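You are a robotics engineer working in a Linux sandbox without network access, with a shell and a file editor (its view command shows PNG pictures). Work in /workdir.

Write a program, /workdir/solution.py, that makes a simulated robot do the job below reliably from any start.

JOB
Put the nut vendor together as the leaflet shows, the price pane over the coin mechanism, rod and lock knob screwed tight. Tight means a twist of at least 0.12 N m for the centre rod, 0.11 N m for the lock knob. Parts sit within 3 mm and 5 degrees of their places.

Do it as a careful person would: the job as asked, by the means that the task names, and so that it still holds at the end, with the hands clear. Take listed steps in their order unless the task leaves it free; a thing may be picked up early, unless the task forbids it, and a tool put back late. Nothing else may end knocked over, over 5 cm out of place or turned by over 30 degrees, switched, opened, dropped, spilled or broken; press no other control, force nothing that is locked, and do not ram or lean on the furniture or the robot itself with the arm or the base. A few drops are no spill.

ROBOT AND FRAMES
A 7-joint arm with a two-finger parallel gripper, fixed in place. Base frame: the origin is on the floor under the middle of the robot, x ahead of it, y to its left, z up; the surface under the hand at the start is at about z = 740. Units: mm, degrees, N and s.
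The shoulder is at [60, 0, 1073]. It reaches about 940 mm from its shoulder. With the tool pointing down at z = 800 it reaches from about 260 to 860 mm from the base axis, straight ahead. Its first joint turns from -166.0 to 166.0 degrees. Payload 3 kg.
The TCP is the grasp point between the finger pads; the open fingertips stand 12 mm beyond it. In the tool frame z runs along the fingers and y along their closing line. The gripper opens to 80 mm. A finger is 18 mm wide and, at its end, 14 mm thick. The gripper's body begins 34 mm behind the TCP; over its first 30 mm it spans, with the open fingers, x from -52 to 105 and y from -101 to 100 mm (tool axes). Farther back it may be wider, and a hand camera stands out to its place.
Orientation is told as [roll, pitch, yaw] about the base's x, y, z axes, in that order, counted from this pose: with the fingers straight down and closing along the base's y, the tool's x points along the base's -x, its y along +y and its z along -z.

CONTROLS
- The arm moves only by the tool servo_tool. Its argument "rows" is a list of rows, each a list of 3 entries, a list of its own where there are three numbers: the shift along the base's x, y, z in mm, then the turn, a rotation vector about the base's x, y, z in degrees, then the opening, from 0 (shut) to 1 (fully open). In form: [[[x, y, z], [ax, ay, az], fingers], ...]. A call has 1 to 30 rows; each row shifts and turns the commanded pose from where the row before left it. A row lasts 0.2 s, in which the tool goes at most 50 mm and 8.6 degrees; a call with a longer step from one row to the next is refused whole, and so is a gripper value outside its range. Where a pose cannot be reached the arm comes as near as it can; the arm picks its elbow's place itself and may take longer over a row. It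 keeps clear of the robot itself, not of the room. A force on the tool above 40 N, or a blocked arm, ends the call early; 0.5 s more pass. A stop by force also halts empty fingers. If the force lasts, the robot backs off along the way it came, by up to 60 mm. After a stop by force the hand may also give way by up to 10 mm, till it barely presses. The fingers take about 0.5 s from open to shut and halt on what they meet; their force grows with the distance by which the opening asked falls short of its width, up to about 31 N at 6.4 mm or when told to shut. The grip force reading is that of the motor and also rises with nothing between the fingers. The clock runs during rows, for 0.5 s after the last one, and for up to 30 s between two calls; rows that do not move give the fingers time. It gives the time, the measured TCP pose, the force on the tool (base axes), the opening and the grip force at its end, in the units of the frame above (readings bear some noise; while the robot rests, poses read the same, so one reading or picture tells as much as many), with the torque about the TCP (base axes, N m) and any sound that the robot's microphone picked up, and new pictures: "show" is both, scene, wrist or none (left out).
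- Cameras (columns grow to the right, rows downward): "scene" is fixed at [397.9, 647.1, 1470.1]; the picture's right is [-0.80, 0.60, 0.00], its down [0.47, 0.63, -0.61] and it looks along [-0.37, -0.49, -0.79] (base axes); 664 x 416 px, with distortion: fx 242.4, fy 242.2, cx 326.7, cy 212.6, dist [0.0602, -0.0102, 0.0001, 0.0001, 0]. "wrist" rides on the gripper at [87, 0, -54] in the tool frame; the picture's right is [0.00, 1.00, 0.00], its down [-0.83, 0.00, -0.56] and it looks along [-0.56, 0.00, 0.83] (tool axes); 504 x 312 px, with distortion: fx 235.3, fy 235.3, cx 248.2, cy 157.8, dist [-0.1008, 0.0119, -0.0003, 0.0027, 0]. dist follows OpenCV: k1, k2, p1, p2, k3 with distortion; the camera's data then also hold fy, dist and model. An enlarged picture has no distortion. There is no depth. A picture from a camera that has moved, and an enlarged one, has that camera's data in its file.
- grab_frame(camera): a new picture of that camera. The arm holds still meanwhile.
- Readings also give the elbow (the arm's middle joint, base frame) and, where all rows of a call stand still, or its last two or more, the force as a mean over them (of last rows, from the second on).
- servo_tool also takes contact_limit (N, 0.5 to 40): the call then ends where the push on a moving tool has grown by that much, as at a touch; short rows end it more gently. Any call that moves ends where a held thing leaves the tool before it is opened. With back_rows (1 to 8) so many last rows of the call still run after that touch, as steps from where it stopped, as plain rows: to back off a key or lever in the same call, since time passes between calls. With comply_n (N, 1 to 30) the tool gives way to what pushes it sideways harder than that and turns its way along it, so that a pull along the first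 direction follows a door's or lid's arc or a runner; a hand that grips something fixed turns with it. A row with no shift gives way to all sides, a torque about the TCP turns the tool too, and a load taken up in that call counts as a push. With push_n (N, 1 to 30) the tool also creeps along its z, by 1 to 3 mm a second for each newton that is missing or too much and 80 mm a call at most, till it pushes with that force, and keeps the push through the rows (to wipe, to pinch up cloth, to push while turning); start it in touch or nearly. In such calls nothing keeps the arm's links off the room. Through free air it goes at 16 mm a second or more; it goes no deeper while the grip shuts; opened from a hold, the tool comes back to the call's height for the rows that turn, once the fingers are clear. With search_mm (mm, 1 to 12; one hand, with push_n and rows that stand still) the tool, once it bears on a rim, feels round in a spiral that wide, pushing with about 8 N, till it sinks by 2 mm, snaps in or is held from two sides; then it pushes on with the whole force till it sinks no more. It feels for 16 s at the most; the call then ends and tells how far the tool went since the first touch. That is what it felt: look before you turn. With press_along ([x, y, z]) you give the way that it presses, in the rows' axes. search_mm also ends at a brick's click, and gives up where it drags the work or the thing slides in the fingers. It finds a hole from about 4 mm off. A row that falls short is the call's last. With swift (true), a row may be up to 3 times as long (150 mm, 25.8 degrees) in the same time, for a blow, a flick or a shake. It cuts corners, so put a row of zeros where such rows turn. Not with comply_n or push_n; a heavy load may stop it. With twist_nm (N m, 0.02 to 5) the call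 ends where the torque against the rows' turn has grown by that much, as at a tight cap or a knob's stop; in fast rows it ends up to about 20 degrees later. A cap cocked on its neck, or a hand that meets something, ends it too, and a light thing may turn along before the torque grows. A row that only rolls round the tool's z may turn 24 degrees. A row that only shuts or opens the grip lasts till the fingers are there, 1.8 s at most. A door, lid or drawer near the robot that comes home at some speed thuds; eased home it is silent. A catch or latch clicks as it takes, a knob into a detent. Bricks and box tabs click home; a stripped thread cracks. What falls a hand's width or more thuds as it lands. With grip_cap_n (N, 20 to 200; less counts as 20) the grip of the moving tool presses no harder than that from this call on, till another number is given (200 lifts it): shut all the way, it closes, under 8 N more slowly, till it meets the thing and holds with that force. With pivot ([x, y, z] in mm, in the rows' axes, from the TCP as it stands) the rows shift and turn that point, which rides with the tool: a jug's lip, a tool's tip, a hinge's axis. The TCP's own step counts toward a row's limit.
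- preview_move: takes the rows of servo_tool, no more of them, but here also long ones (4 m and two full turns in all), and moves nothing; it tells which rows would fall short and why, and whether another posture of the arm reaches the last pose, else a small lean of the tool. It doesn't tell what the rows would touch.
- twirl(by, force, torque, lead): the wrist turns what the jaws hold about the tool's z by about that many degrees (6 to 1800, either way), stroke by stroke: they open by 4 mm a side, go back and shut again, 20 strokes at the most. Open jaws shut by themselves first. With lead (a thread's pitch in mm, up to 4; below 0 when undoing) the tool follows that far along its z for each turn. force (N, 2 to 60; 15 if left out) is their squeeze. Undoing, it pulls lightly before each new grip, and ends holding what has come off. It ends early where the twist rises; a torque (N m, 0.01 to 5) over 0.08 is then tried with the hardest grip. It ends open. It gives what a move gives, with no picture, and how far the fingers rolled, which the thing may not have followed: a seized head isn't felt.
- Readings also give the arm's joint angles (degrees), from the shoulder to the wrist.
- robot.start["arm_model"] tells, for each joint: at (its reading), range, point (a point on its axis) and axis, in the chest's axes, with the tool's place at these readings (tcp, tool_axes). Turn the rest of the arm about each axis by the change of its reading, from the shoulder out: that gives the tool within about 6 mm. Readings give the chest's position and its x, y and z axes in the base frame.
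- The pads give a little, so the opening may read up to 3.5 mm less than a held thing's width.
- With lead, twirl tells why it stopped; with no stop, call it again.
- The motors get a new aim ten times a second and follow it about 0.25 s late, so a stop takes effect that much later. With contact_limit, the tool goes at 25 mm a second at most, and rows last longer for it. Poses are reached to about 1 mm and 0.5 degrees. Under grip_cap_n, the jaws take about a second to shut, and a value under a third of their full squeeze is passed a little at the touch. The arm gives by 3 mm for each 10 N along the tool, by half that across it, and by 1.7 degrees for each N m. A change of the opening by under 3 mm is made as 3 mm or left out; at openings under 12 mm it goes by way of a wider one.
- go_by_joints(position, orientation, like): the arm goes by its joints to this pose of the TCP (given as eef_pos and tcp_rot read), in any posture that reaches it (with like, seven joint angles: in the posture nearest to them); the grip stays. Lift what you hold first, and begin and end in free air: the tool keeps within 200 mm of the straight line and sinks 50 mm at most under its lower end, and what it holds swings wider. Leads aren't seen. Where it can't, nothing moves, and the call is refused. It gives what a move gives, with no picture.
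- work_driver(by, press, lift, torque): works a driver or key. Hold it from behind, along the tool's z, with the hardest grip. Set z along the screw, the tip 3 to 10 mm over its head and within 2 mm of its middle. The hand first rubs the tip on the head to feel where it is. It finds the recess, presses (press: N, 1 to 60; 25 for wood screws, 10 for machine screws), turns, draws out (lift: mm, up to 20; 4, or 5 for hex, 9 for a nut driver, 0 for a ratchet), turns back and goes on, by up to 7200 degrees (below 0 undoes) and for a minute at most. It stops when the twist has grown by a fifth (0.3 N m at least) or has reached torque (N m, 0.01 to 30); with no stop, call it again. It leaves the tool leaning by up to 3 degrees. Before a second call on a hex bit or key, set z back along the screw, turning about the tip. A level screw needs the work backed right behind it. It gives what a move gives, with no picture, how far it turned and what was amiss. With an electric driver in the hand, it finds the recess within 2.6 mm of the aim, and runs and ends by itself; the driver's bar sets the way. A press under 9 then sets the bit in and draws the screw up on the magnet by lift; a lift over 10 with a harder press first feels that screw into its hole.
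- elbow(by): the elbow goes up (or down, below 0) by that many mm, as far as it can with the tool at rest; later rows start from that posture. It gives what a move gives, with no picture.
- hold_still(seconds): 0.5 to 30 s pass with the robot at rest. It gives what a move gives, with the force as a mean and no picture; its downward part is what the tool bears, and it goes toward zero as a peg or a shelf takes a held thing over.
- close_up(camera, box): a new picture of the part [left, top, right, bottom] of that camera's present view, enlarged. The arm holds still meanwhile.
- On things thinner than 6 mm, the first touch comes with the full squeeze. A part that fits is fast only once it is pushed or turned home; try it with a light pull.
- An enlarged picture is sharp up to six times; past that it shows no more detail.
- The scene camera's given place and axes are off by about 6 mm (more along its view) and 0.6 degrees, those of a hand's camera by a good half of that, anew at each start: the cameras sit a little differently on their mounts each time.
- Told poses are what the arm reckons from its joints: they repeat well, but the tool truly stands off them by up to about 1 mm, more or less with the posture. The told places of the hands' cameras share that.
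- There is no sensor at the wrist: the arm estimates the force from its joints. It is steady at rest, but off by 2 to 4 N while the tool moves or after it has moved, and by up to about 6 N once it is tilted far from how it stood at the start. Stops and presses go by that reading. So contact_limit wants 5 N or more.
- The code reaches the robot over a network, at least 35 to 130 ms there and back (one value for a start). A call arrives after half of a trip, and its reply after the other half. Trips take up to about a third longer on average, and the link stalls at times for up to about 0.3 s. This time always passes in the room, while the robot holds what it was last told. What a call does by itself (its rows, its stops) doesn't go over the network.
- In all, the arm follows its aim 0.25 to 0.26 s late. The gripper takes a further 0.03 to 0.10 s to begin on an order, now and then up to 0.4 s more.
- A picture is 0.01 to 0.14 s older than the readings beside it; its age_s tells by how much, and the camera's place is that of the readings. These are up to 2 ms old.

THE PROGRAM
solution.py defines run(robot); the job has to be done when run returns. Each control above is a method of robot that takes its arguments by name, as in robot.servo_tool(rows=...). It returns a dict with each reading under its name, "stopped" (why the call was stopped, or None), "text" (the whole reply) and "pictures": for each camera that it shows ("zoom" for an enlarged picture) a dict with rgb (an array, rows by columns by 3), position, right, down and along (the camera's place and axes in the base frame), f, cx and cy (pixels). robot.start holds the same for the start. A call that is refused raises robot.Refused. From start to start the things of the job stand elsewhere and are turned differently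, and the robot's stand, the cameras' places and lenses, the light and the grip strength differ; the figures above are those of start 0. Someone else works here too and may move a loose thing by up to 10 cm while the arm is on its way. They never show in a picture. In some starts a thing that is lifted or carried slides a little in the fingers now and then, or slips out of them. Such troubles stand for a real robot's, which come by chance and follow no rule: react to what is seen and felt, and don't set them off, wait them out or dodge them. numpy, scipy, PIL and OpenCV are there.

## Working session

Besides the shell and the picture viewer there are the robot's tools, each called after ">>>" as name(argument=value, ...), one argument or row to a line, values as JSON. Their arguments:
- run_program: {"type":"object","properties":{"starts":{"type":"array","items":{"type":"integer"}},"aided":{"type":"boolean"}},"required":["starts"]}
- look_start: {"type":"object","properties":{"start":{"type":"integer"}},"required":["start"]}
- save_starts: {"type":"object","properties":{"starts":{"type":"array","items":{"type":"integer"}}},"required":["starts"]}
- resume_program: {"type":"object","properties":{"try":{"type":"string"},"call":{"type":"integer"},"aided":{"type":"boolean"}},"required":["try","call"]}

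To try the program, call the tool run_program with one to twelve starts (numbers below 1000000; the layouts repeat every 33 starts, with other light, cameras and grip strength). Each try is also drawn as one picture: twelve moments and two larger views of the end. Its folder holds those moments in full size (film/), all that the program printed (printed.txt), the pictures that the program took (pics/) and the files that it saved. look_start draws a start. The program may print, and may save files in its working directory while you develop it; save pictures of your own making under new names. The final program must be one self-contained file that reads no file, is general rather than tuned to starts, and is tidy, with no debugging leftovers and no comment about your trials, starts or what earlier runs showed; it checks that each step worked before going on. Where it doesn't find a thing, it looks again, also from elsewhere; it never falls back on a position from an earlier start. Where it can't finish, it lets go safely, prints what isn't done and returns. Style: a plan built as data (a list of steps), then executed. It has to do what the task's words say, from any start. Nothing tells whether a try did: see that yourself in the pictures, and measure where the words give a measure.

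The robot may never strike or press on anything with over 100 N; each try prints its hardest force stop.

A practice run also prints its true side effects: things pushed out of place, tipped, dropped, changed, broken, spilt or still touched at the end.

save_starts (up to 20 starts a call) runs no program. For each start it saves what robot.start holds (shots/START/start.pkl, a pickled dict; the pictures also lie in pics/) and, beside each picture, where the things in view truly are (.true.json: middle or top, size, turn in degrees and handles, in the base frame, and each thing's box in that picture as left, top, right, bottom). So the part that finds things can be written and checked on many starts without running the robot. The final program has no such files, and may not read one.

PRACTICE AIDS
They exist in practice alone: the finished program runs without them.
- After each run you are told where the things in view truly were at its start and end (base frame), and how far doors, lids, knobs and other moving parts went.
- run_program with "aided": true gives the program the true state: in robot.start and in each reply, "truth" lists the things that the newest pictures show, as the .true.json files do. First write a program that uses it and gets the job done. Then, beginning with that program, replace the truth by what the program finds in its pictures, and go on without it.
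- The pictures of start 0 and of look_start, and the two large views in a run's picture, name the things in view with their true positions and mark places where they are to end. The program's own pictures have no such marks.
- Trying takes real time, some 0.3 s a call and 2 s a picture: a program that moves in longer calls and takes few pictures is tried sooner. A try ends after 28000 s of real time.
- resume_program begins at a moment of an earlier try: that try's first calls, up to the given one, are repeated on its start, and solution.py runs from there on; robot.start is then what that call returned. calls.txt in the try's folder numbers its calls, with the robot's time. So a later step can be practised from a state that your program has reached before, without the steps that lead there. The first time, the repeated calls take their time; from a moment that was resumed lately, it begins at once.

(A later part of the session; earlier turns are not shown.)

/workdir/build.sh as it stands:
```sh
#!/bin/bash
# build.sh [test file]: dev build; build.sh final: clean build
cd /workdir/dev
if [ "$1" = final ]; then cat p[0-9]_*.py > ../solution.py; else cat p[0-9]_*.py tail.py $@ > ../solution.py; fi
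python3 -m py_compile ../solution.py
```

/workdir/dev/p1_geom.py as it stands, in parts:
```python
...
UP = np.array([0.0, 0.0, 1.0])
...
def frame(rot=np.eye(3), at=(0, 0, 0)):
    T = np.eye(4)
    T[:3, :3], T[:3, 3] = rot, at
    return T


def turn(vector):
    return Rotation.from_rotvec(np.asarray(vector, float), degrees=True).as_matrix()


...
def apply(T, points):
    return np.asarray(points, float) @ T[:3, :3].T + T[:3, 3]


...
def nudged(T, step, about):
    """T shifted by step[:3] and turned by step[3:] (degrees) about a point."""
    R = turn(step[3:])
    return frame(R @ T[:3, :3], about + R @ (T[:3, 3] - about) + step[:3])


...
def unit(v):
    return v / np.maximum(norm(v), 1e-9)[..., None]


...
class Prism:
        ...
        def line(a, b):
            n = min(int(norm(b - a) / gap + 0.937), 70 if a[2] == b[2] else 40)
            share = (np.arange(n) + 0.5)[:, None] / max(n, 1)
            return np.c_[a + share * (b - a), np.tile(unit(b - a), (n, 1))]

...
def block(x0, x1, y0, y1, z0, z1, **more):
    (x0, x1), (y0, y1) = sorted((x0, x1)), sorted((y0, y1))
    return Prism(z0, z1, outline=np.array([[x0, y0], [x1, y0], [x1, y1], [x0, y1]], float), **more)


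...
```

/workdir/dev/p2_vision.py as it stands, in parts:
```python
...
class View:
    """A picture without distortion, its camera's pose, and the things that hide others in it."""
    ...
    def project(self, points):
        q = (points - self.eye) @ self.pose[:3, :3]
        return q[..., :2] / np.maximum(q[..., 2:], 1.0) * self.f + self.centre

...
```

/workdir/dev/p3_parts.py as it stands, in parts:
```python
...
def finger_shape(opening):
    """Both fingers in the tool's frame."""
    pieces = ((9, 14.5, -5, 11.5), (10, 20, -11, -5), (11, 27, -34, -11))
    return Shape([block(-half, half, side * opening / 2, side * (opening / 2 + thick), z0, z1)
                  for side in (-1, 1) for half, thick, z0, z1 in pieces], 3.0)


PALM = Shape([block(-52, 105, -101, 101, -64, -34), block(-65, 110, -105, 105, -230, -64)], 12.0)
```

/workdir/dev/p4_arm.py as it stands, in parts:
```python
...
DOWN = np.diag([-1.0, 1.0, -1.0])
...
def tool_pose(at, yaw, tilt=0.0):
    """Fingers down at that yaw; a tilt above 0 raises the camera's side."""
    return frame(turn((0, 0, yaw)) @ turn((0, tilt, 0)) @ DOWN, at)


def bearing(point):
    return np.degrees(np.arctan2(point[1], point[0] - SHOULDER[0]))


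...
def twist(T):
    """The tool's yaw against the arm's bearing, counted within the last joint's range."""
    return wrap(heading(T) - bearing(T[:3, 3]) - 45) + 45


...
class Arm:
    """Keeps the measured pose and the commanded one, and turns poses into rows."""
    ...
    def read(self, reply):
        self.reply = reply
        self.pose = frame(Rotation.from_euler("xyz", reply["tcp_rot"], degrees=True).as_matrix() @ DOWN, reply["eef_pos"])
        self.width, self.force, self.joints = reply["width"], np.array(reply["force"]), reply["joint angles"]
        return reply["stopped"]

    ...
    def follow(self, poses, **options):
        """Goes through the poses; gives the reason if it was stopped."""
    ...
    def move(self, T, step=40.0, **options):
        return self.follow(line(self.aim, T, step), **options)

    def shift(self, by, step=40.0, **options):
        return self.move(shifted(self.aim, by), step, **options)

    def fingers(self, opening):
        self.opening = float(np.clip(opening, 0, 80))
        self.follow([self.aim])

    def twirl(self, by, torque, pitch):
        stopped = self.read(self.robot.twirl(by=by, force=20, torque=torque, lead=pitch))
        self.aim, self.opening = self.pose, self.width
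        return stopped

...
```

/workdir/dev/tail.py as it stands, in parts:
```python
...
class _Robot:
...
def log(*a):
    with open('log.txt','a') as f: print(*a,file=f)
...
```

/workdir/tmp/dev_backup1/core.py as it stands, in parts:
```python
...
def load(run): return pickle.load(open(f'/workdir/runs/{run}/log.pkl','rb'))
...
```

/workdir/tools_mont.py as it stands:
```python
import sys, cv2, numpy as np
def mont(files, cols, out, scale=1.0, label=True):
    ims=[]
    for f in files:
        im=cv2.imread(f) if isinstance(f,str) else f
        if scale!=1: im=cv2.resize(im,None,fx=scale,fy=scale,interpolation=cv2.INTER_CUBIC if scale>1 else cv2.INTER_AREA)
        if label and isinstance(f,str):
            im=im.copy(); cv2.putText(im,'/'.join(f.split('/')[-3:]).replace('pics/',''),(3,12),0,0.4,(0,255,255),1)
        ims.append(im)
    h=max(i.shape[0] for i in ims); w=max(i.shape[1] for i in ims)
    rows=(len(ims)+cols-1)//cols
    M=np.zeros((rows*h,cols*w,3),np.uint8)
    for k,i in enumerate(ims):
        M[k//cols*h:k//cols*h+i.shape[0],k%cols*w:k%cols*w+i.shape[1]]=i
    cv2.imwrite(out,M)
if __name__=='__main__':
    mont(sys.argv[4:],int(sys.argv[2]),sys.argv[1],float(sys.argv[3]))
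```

View /workdir/start0/pics/000_scene.png

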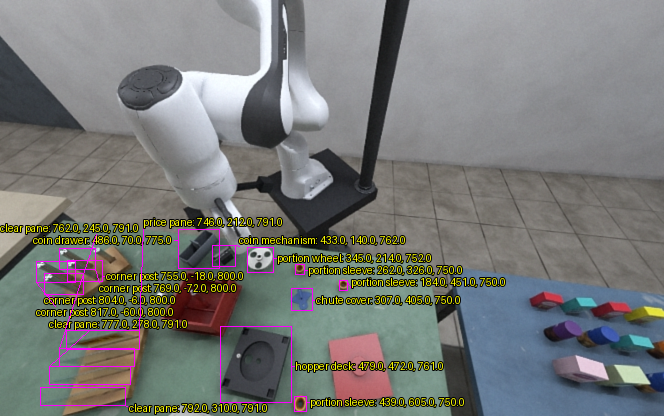

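```bash
cd /workdir && sed -n 280,286p runs/030_start1/calls.txt | cut -c1-200; sed -n '/^28[2-4] /p' runs/030_start1/arm.txt | cut -c1-250; cat > dev/t_x.py <<'EOF'
def run(robot):
    r=_Robot(robot); arm=Arm(r); arm.opening=28
    for k in range(5):
        rep=r.twirl(by=1800,force=60,torque=0.19,lead=1.0); arm.read(rep)
        print(k,rep['clock'],rep['eef_pos'],rep.get('fingers rolled'),rep.get('strokes'),rep['stopped'],rep.get('sound'))
        if rep['stopped']: break
    arm.aim=arm.pose; arm.opening=arm.width
    def mean(n=12):
        m=[r.hold_still(seconds=0.5)['moment'][2] for _ in range(n)]; return round(np.mean(m),3),round(np.std(m),3)
    print('open',mean())
    arm.follow(line(arm.aim,nudged(arm.aim,np.r_[0,0,0,0,0,-6.0],arm.aim[:3,3]),1)); print('open, turned',mean())
    arm.shift(50*UP,5)
EOF
./build.sh t_x.py
```

```text
280 462.8 s servo_tool
281 465.4 s servo_tool
282 465.5 s close_up
283 470.4 s servo_tool
284 472.8 s servo_tool
285 532.6 s twirl
286 600.7 s twirl
283 470.4 screw/travel servo_tool 21 at[531.2, 402.0, 987.1] rot[-0.1, 0.4, 140.6] q[19, 18, 23, 109, -9, 54, -94] F[0.4, -0.6, 0.3] M[-0.03, -0.11, -0.08] w27.9 joints allow a turn about the tool's z of: [220.0, -120.0]
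284 472.8 screw/move servo_tool 9 at[531.3, 402.3, 942.3] rot[-0.3, -0.1, 140.6] q[20, 22, 22, 111, -11, 49, -93] F[1.6, -0.1, -0.8] M[-0.1, 0.13, 0.05] w27.9 joints allow a turn about the tool's z of: [220.0, -140.0]
```

>>> resume_program(
  try="030_start1",
  call=284,
  aided=true,
)

```text
start 1: the program ran to its end; ended at 653 s after 29 calls; force stops 0; side effects: none; picture: runs/031_start1/film.png
truly, at the start (base frame, mm): coin drawer middle [562.0, 200.0, 775.0], turned -48.0 degrees; coin mechanism middle [711.0, 473.0, 762.0], turned -175.0 degrees; hopper deck middle [427.0, 585.0, 761.0], turned -49.0 degrees; portion wheel middle [366.0, 351.0, 752.0], turned 26.0 degrees; portion sleeve middle [176.0, 644.0, 750.0], turned 72.0 degrees; portion sleeve middle [292.0, 431.0, 750.0], turned -143.0 degrees; portion sleeve middle [355.0, 495.0, 750.0], turned 118.0 degrees; chute cover middle [261.0, 509.0, 750.0], turned 128.0 degrees; corner post middle [807.0, 163.0, 800.0], turned -61.0 degrees; corner post middle [834.0, 114.0, 800.0], turned -61.0 degrees; corner post middle [851.0, 187.0, 800.0], turned -61.0 degrees; corner post middle [878.0, 138.0, 800.0], turned -61.0 degrees; clear pane middle [687.0, 344.0, 791.0], turned -29.0 degrees; clear pane middle [670.0, 312.0, 791.0], turned -29.0 degrees; clear pane middle [652.0, 281.0, 791.0], turned -29.0 degrees; price pane middle [635.0, 249.0, 791.0], turned -29.0 degrees
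truly, at the end (base frame, mm): coin mechanism middle [486.0, 359.0, 802.0], turned -45.0 degrees; hopper deck middle [530.0, 404.0, 840.0], turned -45.0 degrees; portion wheel middle [531.0, 404.0, 841.0], turned 75.0 degrees; portion sleeve middle [505.0, 410.0, 841.0], turned -27.0 degrees; portion sleeve middle [549.0, 422.0, 841.0], turned -163.0 degrees; portion sleeve middle [538.0, 379.0, 841.0], turned 145.0 degrees; chute cover middle [516.0, 390.0, 863.0], turned -44.0 degrees; corner post middle [807.0, 163.0, 800.0], turned -61.0 degrees; corner post middle [834.0, 114.0, 800.0], turned -61.0 degrees; corner post middle [851.0, 187.0, 800.0], turned -61.0 degrees; corner post middle [878.0, 138.0, 800.0], turned -61.0 degrees; clear pane middle [687.0, 344.0, 791.0], turned -29.0 degrees; clear pane middle [670.0, 312.0, 791.0], turned -29.0 degrees; clear pane middle [652.0, 281.0, 791.0], turned -29.0 degrees; price pane middle [635.0, 249.0, 791.0], turned -29.0 degrees; vendor lid middle [266.0, 746.0, 751.0], turned 137.0 degrees
0 536.9 [530.1, 403.6, 942.0] 1100.0 7 None None
1 598.3 [530.4, 403.4, 940.8] 900.0 6 None None
2 622.7 [530.3, 403.5, 940.7] 136.0 3 the twist at the wrist rose to the torque asked for None
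open (np.float64(0.038), np.float64(0.004))
open, turned (np.float64(-0.07), np.float64(0.004))
```

```bash
cd /workdir && cat > dev/t_x.py <<'EOF'
def run(robot):
    r=_Robot(robot); arm=Arm(r); arm.opening=28
    for by in (1000,1000):
        rep=r.twirl(by=by,force=60,torque=0.19,lead=1.0); arm.read(rep)
        print(rep['clock'],rep['eef_pos'],rep.get('fingers rolled'),rep.get('strokes'),rep['stopped'])
    arm.aim=arm.pose; arm.opening=28
    arm.move(nudged(arm.aim,np.r_[0,0,-3,0,0,85],arm.at)); arm.move(nudged(arm.aim,np.r_[0,0,0,0,0,85],arm.at)); arm.move(nudged(arm.aim,np.r_[0,0,0,0,0,150-twist(arm.aim)],arm.at)); print(twist(arm.pose),arm.joints)
    arm.fingers(0); out=[]
    for k in range(100):
        arm.follow([nudged(arm.aim,np.r_[0,0,0,0,0,-2.0],arm.aim[:3,3])]); out.append(arm.reply['moment'][2])
        if 'crack' in arm.reply['text']: print('crack',k)
    print(np.round(np.reshape(out,(-1,4)).mean(1),2), arm.reply['finger_force'])
    out=[]
    for k in range(40):
        arm.follow([nudged(arm.aim,np.r_[0,0,0,0,0,2.0],arm.aim[:3,3])]); out.append(arm.reply['moment'][2])
    print(np.round(np.reshape(out,(-1,2)).mean(1),2))
    arm.fingers(28)
    arm.shift(50*UP,5)
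EOF
./build.sh t_x.py
```

```text
(no output)
```

>>> resume_program(
  try="030_start1",
  call=284,
  aided=true,
)

```text
start 1: the program ran to its end; ended at 722 s after 148 calls; force stops 0; side effects: none; picture: runs/032_start1/film.png
truly, at the start (base frame, mm): coin drawer middle [562.0, 200.0, 775.0], turned -48.0 degrees; coin mechanism middle [711.0, 473.0, 762.0], turned -175.0 degrees; hopper deck middle [427.0, 585.0, 761.0], turned -49.0 degrees; portion wheel middle [366.0, 351.0, 752.0], turned 26.0 degrees; portion sleeve middle [176.0, 644.0, 750.0], turned 72.0 degrees; portion sleeve middle [292.0, 431.0, 750.0], turned -143.0 degrees; portion sleeve middle [355.0, 495.0, 750.0], turned 118.0 degrees; chute cover middle [261.0, 509.0, 750.0], turned 128.0 degrees; corner post middle [807.0, 163.0, 800.0], turned -61.0 degrees; corner post middle [834.0, 114.0, 800.0], turned -61.0 degrees; corner post middle [851.0, 187.0, 800.0], turned -61.0 degrees; corner post middle [878.0, 138.0, 800.0], turned -61.0 degrees; clear pane middle [687.0, 344.0, 791.0], turned -29.0 degrees; clear pane middle [670.0, 312.0, 791.0], turned -29.0 degrees; clear pane middle [652.0, 281.0, 791.0], turned -29.0 degrees; price pane middle [635.0, 249.0, 791.0], turned -29.0 degrees
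truly, at the end (base frame, mm): coin mechanism middle [486.0, 359.0, 802.0], turned -45.0 degrees; hopper deck middle [530.0, 404.0, 840.0], turned -45.0 degrees; portion wheel middle [530.0, 404.0, 841.0], turned 75.0 degrees; portion sleeve middle [505.0, 410.0, 841.0], turned -27.0 degrees; portion sleeve middle [549.0, 423.0, 841.0], turned -163.0 degrees; portion sleeve middle [537.0, 379.0, 841.0], turned 145.0 degrees; chute cover middle [516.0, 391.0, 863.0], turned -44.0 degrees; corner post middle [807.0, 163.0, 800.0], turned -61.0 degrees; corner post middle [834.0, 114.0, 800.0], turned -61.0 degrees; corner post middle [851.0, 187.0, 800.0], turned -61.0 degrees; corner post middle [878.0, 138.0, 800.0], turned -61.0 degrees; clear pane middle [687.0, 344.0, 791.0], turned -29.0 degrees; clear pane middle [670.0, 312.0, 791.0], turned -29.0 degrees; clear pane middle [652.0, 281.0, 791.0], turned -29.0 degrees; price pane middle [635.0, 249.0, 791.0], turned -29.0 degrees; vendor lid middle [266.0, 746.0, 751.0], turned 137.0 degrees
536.0 [529.5, 404.0, 942.1] 1000.0 7 None
599.0 [530.2, 403.5, 941.0] 1000.0 7 None
150.14855833107453 [4.6, 26.6, 39.5, 110.0, -23.6, 50.9, -134.5]
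[-0.14  0.   -0.06 -0.04 -0.09 -0.04  0.01 -0.07 -0.03  0.03 -0.02 -0.08 -0.1  -0.09 -0.08 -0.08 -0.   -0.04 -0.05 -0.04  0.    0.05  0.08  0.15  0.06] 39.1
[-0.19 -0.14 -0.14 -0.06 -0.06 -0.16 -0.12 -0.16 -0.04 -0.1  -0.12  0.04 -0.09  0.08 -0.04 -0.06  0.02 -0.08 -0.   -0.05]
```

```bash
cd /workdir && cat > dev/t_x.py <<'EOF'
def run(robot):
    r=_Robot(robot); arm=Arm(r); arm.opening=28
    for k in range(4):
        rep=r.twirl(by=1800,force=60,torque=0.19,lead=1.0); arm.read(rep)
        print(rep['clock'],rep['eef_pos'],rep['tcp_rot'],rep.get('fingers rolled'),rep.get('strokes'),rep['stopped'])
        if rep['stopped']: break
    log(rep['text'])
    arm.aim=arm.pose; arm.opening=28
    arm.move(nudged(arm.aim,np.r_[0,0,-3,0,0,(120-twist(arm.aim))/2],arm.at)); arm.move(nudged(arm.aim,np.r_[0,0,0,0,0,120-twist(arm.aim)],arm.at)); print(twist(arm.pose),arm.joints)
    def series(n,step,g):
        out=[]
        for k in range(n):
            arm.follow([nudged(arm.aim,np.r_[0,0,0,0,0,step],arm.aim[:3,3])]); out.append(arm.reply['moment'][2])
            if 'crack' in arm.reply['text']: print('crack',k)
        print(np.round(np.reshape(out,(-1,g)).mean(1),2), arm.reply['finger_force'])
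    series(30,-1,10)
    arm.fingers(0)
    series(120,-1,6)
    series(120,1,6)
    arm.fingers(28)
    series(30,1,10)
    arm.shift(50*UP,5)
EOF
./build.sh t_x.py
```

```text
(no output)
```

>>> resume_program(
  try="030_start1",
  call=284,
  aided=true,
)

```text
start 1: the program ran to its end; ended at 866 s after 308 calls; force stops 0; side effects: none; picture: runs/033_start1/film.png
truly, at the start (base frame, mm): coin drawer middle [562.0, 200.0, 775.0], turned -48.0 degrees; coin mechanism middle [711.0, 473.0, 762.0], turned -175.0 degrees; hopper deck middle [427.0, 585.0, 761.0], turned -49.0 degrees; portion wheel middle [366.0, 351.0, 752.0], turned 26.0 degrees; portion sleeve middle [176.0, 644.0, 750.0], turned 72.0 degrees; portion sleeve middle [292.0, 431.0, 750.0], turned -143.0 degrees; portion sleeve middle [355.0, 495.0, 750.0], turned 118.0 degrees; chute cover middle [261.0, 509.0, 750.0], turned 128.0 degrees; corner post middle [807.0, 163.0, 800.0], turned -61.0 degrees; corner post middle [834.0, 114.0, 800.0], turned -61.0 degrees; corner post middle [851.0, 187.0, 800.0], turned -61.0 degrees; corner post middle [878.0, 138.0, 800.0], turned -61.0 degrees; clear pane middle [687.0, 344.0, 791.0], turned -29.0 degrees; clear pane middle [670.0, 312.0, 791.0], turned -29.0 degrees; clear pane middle [652.0, 281.0, 791.0], turned -29.0 degrees; price pane middle [635.0, 249.0, 791.0], turned -29.0 degrees
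truly, at the end (base frame, mm): coin mechanism middle [486.0, 359.0, 802.0], turned -45.0 degrees; hopper deck middle [531.0, 403.0, 840.0], turned -45.0 degrees; portion wheel middle [531.0, 403.0, 841.0], turned 76.0 degrees; portion sleeve middle [505.0, 409.0, 841.0], turned -26.0 degrees; portion sleeve middle [549.0, 422.0, 841.0], turned -163.0 degrees; portion sleeve middle [538.0, 379.0, 841.0], turned 145.0 degrees; chute cover middle [516.0, 390.0, 863.0], turned -43.0 degrees; corner post middle [807.0, 163.0, 800.0], turned -61.0 degrees; corner post middle [834.0, 114.0, 800.0], turned -61.0 degrees; corner post middle [851.0, 187.0, 800.0], turned -61.0 degrees; corner post middle [878.0, 138.0, 800.0], turned -61.0 degrees; price pane middle [635.0, 249.0, 791.0], turned -29.0 degrees; vendor lid middle [266.0, 746.0, 751.0], turned 137.0 degrees; centre rod middle [530.0, 403.0, 911.0], turned 23.0 degrees; lock knob middle [478.0, 278.0, 750.0], turned -98.0 degrees; vendor body middle [525.0, 398.0, 804.0], turned -45.0 degrees
536.9 [530.1, 403.6, 942.0] [0.7, -0.5, -59.8] 1100.0 7 None
598.3 [530.4, 403.4, 940.8] [0.0, -0.7, -60.4] 900.0 6 None
622.7 [530.3, 403.5, 940.7] [-0.4, -0.4, 8.3] 136.0 3 the twist at the wrist rose to the torque asked for
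120.44345622516758 [7.8, 25.2, 35.4, 110.4, -18.3, 49.9, -108.6]
[-0.05 -0.02 -0.11] 0.2
[ 0.15  0.14  0.08  0.13 -0.01  0.06  0.17  0.15  0.02 -0.    0.01  0.21  0.23  0.12  0.09  0.07  0.14  0.2   0.13  0.05] 39.1
[-0.18 -0.15 -0.13 -0.14 -0.26 -0.26 -0.23 -0.12 -0.03 -0.12 -0.28 -0.26 -0.08 -0.04 -0.05 -0.03 -0.14 -0.06 -0.05 -0.08] 38.7
[-0.11 -0.09 -0.02] 0.0
```

```bash
cd /workdir
cat > dev/t_x.py <<'EOF'
def run(robot):
    r=_Robot(robot); arm=Arm(r); cam=robot.start['pictures']['scene']; eye=np.array(cam['position']); out=[]
    P=np.array([400.,380,1150]); d=unit(eye-P); print(eye)
    def shot(T,ctr=(20,0,-100),half=190):
        ang=Rotation.from_matrix(T[:3,:3]@DOWN).as_euler('xyz',degrees=True).tolist()
        try: arm.read(r.go_by_joints(position=T[:3,3].tolist(),orientation=ang,like=[bearing(T[:3,3]),0,0,120,0,60,-twist(T)]))
        except r.Refused as e: print('refused',str(e)[:100]); return
        A=np.array([cam['right'],cam['down'],cam['along']]); q=A@(apply(arm.pose,ctr)-eye); u=q[:2]/q[2]*cam['f']+(cam['cx'],cam['cy']); h=half/q[2]*cam['f']
        box=np.clip([u[0]-1.3*h,u[1]-0.85*h,u[0]+1.3*h,u[1]+0.85*h],0,[664,416,664,416]).tolist()
        pic=r.close_up(camera='scene',box=box)['pictures']['zoom']; out.append(dict(pic=pic,T=arm.pose,q=arm.joints,elbow=arm.reply['elbow']))
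    for yaw in (0,90,45,180):
        shot(tool_pose(P,yaw))
    for tilt in (70,110):
        shot(tool_pose((400,400,1230),90,tilt))
        shot(frame(tool_pose((400,400,1230),90,tilt)[:3,:3]@turn((0,0,90)),(400,400,1230)))
    _pickle.dump((out,robot.start['arm_model']),open('hand.pkl','wb'))
EOF
./build.sh t_x.py
```

```text
(no output)
```

>>> run_program(
  starts=[0],
  aided=true,
)

```text
start 0: the program ran to its end; ended at 17 s after 14 calls; force stops 0; side effects: none; picture: runs/034_start0/film.png
truly, at the start (base frame, mm): coin drawer middle [486.0, 70.0, 775.0], turned 26.0 degrees; coin mechanism middle [433.0, 140.0, 762.0], turned 10.0 degrees; hopper deck middle [479.0, 472.0, 761.0], turned 42.0 degrees; portion wheel middle [345.0, 214.0, 752.0], turned 84.0 degrees; portion sleeve middle [262.0, 326.0, 750.0], turned 3.0 degrees; portion sleeve middle [184.0, 451.0, 750.0], turned 163.0 degrees; portion sleeve middle [439.0, 605.0, 750.0], turned -40.0 degrees; chute cover middle [307.0, 405.0, 750.0], turned -18.0 degrees; corner post middle [755.0, -18.0, 800.0], turned -76.0 degrees; corner post middle [769.0, -72.0, 800.0], turned -76.0 degrees; corner post middle [804.0, -6.0, 800.0], turned -76.0 degrees; corner post middle [817.0, -60.0, 800.0], turned -76.0 degrees; clear pane middle [792.0, 310.0, 791.0], turned -25.0 degrees; clear pane middle [777.0, 278.0, 791.0], turned -25.0 degrees; clear pane middle [762.0, 245.0, 791.0], turned -25.0 degrees; price pane middle [746.0, 212.0, 791.0], turned -25.0 degrees
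truly, at the end (base frame, mm): coin drawer middle [486.0, 70.0, 775.0], turned 26.0 degrees; coin mechanism middle [433.0, 140.0, 762.0], turned 10.0 degrees; portion wheel middle [345.0, 214.0, 752.0], turned 84.0 degrees; corner post middle [755.0, -18.0, 800.0], turned -76.0 degrees; corner post middle [769.0, -72.0, 800.0], turned -76.0 degrees; corner post middle [804.0, -6.0, 800.0], turned -76.0 degrees; corner post middle [817.0, -60.0, 800.0], turned -76.0 degrees; clear pane middle [792.0, 310.0, 791.0], turned -25.0 degrees; clear pane middle [777.0, 278.0, 791.0], turned -25.0 degrees; clear pane middle [762.0, 245.0, 791.0], turned -25.0 degrees; price pane middle [746.0, 212.0, 791.0], turned -25.0 degrees; centre rod middle [714.0, -57.0, 800.0], turned -76.0 degrees; lock knob middle [625.0, 151.0, 750.0], turned 155.0 degrees
[ 397.9  647.1 1470.1]
refused it found no way there; nothing moved
refused it found no way there; nothing moved
```

```bash
cd /workdir && cat > tmp/a.py <<'EOF'
exec(open('/workdir/dev/core.py').read())
out,model=pickle.load(open('runs/034_start0/hand.pkl','rb'))
print(model)
ims=[]
for o in out:
    v=View(o['pic']); im=cv2.resize(np.ascontiguousarray(v.rgb[:,:,::-1]),None,fx=1.2,fy=1.2,interpolation=cv2.INTER_CUBIC)
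    for p in [PALM.prisms[0]]+finger_shape(80).prisms[::3]:
        c=(v.project(apply(o['T'],p.corners))*1.2).round().astype(int)
        for a,b in [(0,2),(2,4),(4,6),(6,0),(1,3),(3,5),(5,7),(7,1),(0,1),(2,3),(4,5),(6,7)]: cv2.line(im,tuple(c[a].tolist()),tuple(c[b].tolist()),(0,255,255),1,cv2.LINE_AA)
    ims.append(cv2.resize(im,(600,400))); print(np.round(o['q']),v.rgb.shape)
cv2.imwrite('tmp/m.png',np.vstack([np.hstack(ims[k:k+2]) for k in (0,2,4)]))
EOF
python3 tmp/a.py
```

```text
{'at': [42.24, -18.04, 0.78, 139.28, 0.27, 58.77, 42.84], 'range': [[-164.0, 164.0], [-99.0, 99.0], [-164.0, 164.0], [6.0, 174.0], [-164.0, 164.0], [-33.0, 179.0], [-209.0, 119.0]], 'point': [[60.0, 0.0, 0.0], [60.0, 0.0, 0.0], [-12.5, -65.8, 300.5], [44.8, -12.2, 326.0], [316.7, 240.4, 197.4], [316.7, 240.4, 197.4], [381.3, 300.2, 90.4]], 'axis': [[0.0, 0.0, 1.0], [-0.6722, 0.7403, 0.0], [-0.2293, -0.2082, 0.9508], [-0.6818, 0.7316, -0.0042], [0.627, 0.5814, -0.5185], [-0.68, 0.7332, -0.0002], [0.0001, -0.0001, -1.0]], 'slides': [False, False, False, False, False, False, False], 'tcp': [381.3, 300.2, -9.6], 'tool_axes': [[-1.0, 0.0, -0.0001], [0.0, 1.0, -0.0001], [0.0001, -0.0001, -1.0]]}
[ 44.  -9.   4. 117.   1.  72.  48.] (415, 664, 3)
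[ 48.  -9.   0. 117.   0.  72. -42.] (415, 664, 3)
[ 44.  -9.   4. 117.   1.  72.   3.] (415, 664, 3)
[  51.   -9.   -2.  117.   -0.   72. -132.] (415, 664, 3)
[ 98.  48. -63.  61. -21. 134. -72.] (415, 664, 3)
[ 96.  45. -57.  61. -25. 135.  21.] (415, 664, 3)
```

View /workdir/tmp/m.png

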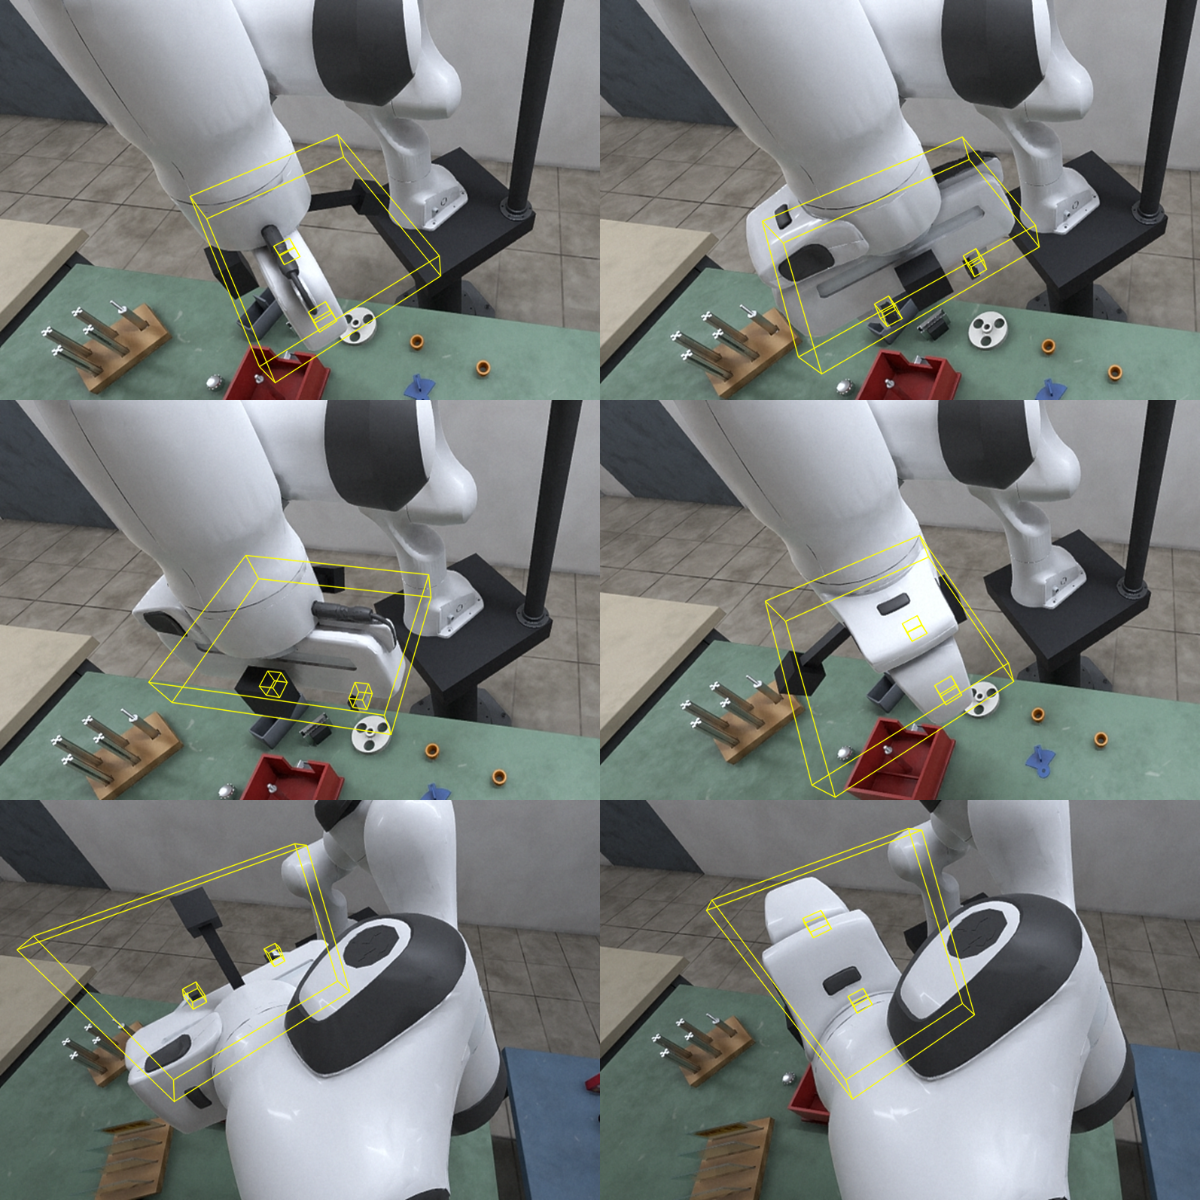

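```bash
cd /workdir && cat > tmp/a.py <<'EOF'
exec(open('/workdir/dev/core.py').read())
out,model=pickle.load(open('runs/034_start0/hand.pkl','rb'))
H=[block(-22,22,-102,102,-64,-36),block(-32,32,-104,104,-128,-64),block(-52,-20,-22,22,-88,-44),block(72,106,-17,17,-82,-46)]
ims=[]
for o in out:
    v=View(o['pic']); s=2.0; im=cv2.resize(np.ascontiguousarray(v.rgb[:,:,::-1]),None,fx=s,fy=s,interpolation=cv2.INTER_CUBIC); allc=[]
    im=(255*(im/255.)**0.7).astype(np.uint8)
    for p,col in zip(H,[(0,255,255),(0,200,0),(0,0,255),(255,0,255)]):
        c=(v.project(apply(o['T'],p.corners))*s).round().astype(int); allc.append(c)
        for a,b in [(0,2),(2,4),(4,6),(6,0),(1,3),(3,5),(5,7),(7,1),(0,1),(2,3),(4,5),(6,7)]: cv2.line(im,tuple(c[a].tolist()),tuple(c[b].tolist()),col,1,cv2.LINE_AA)
    c=np.vstack(allc); m=((c.min(0)+c.max(0))/2).astype(int); im=cv2.copyMakeBorder(im,300,300,300,300,0)
    ims.append(im[m[1]+80:m[1]+520,m[0]+20:m[0]+580])
cv2.imwrite('tmp/m.png',np.vstack([np.hstack(ims[k:k+2]) for k in (0,2,4)]))
EOF
python3 tmp/a.py
```

```text
(no output)
```

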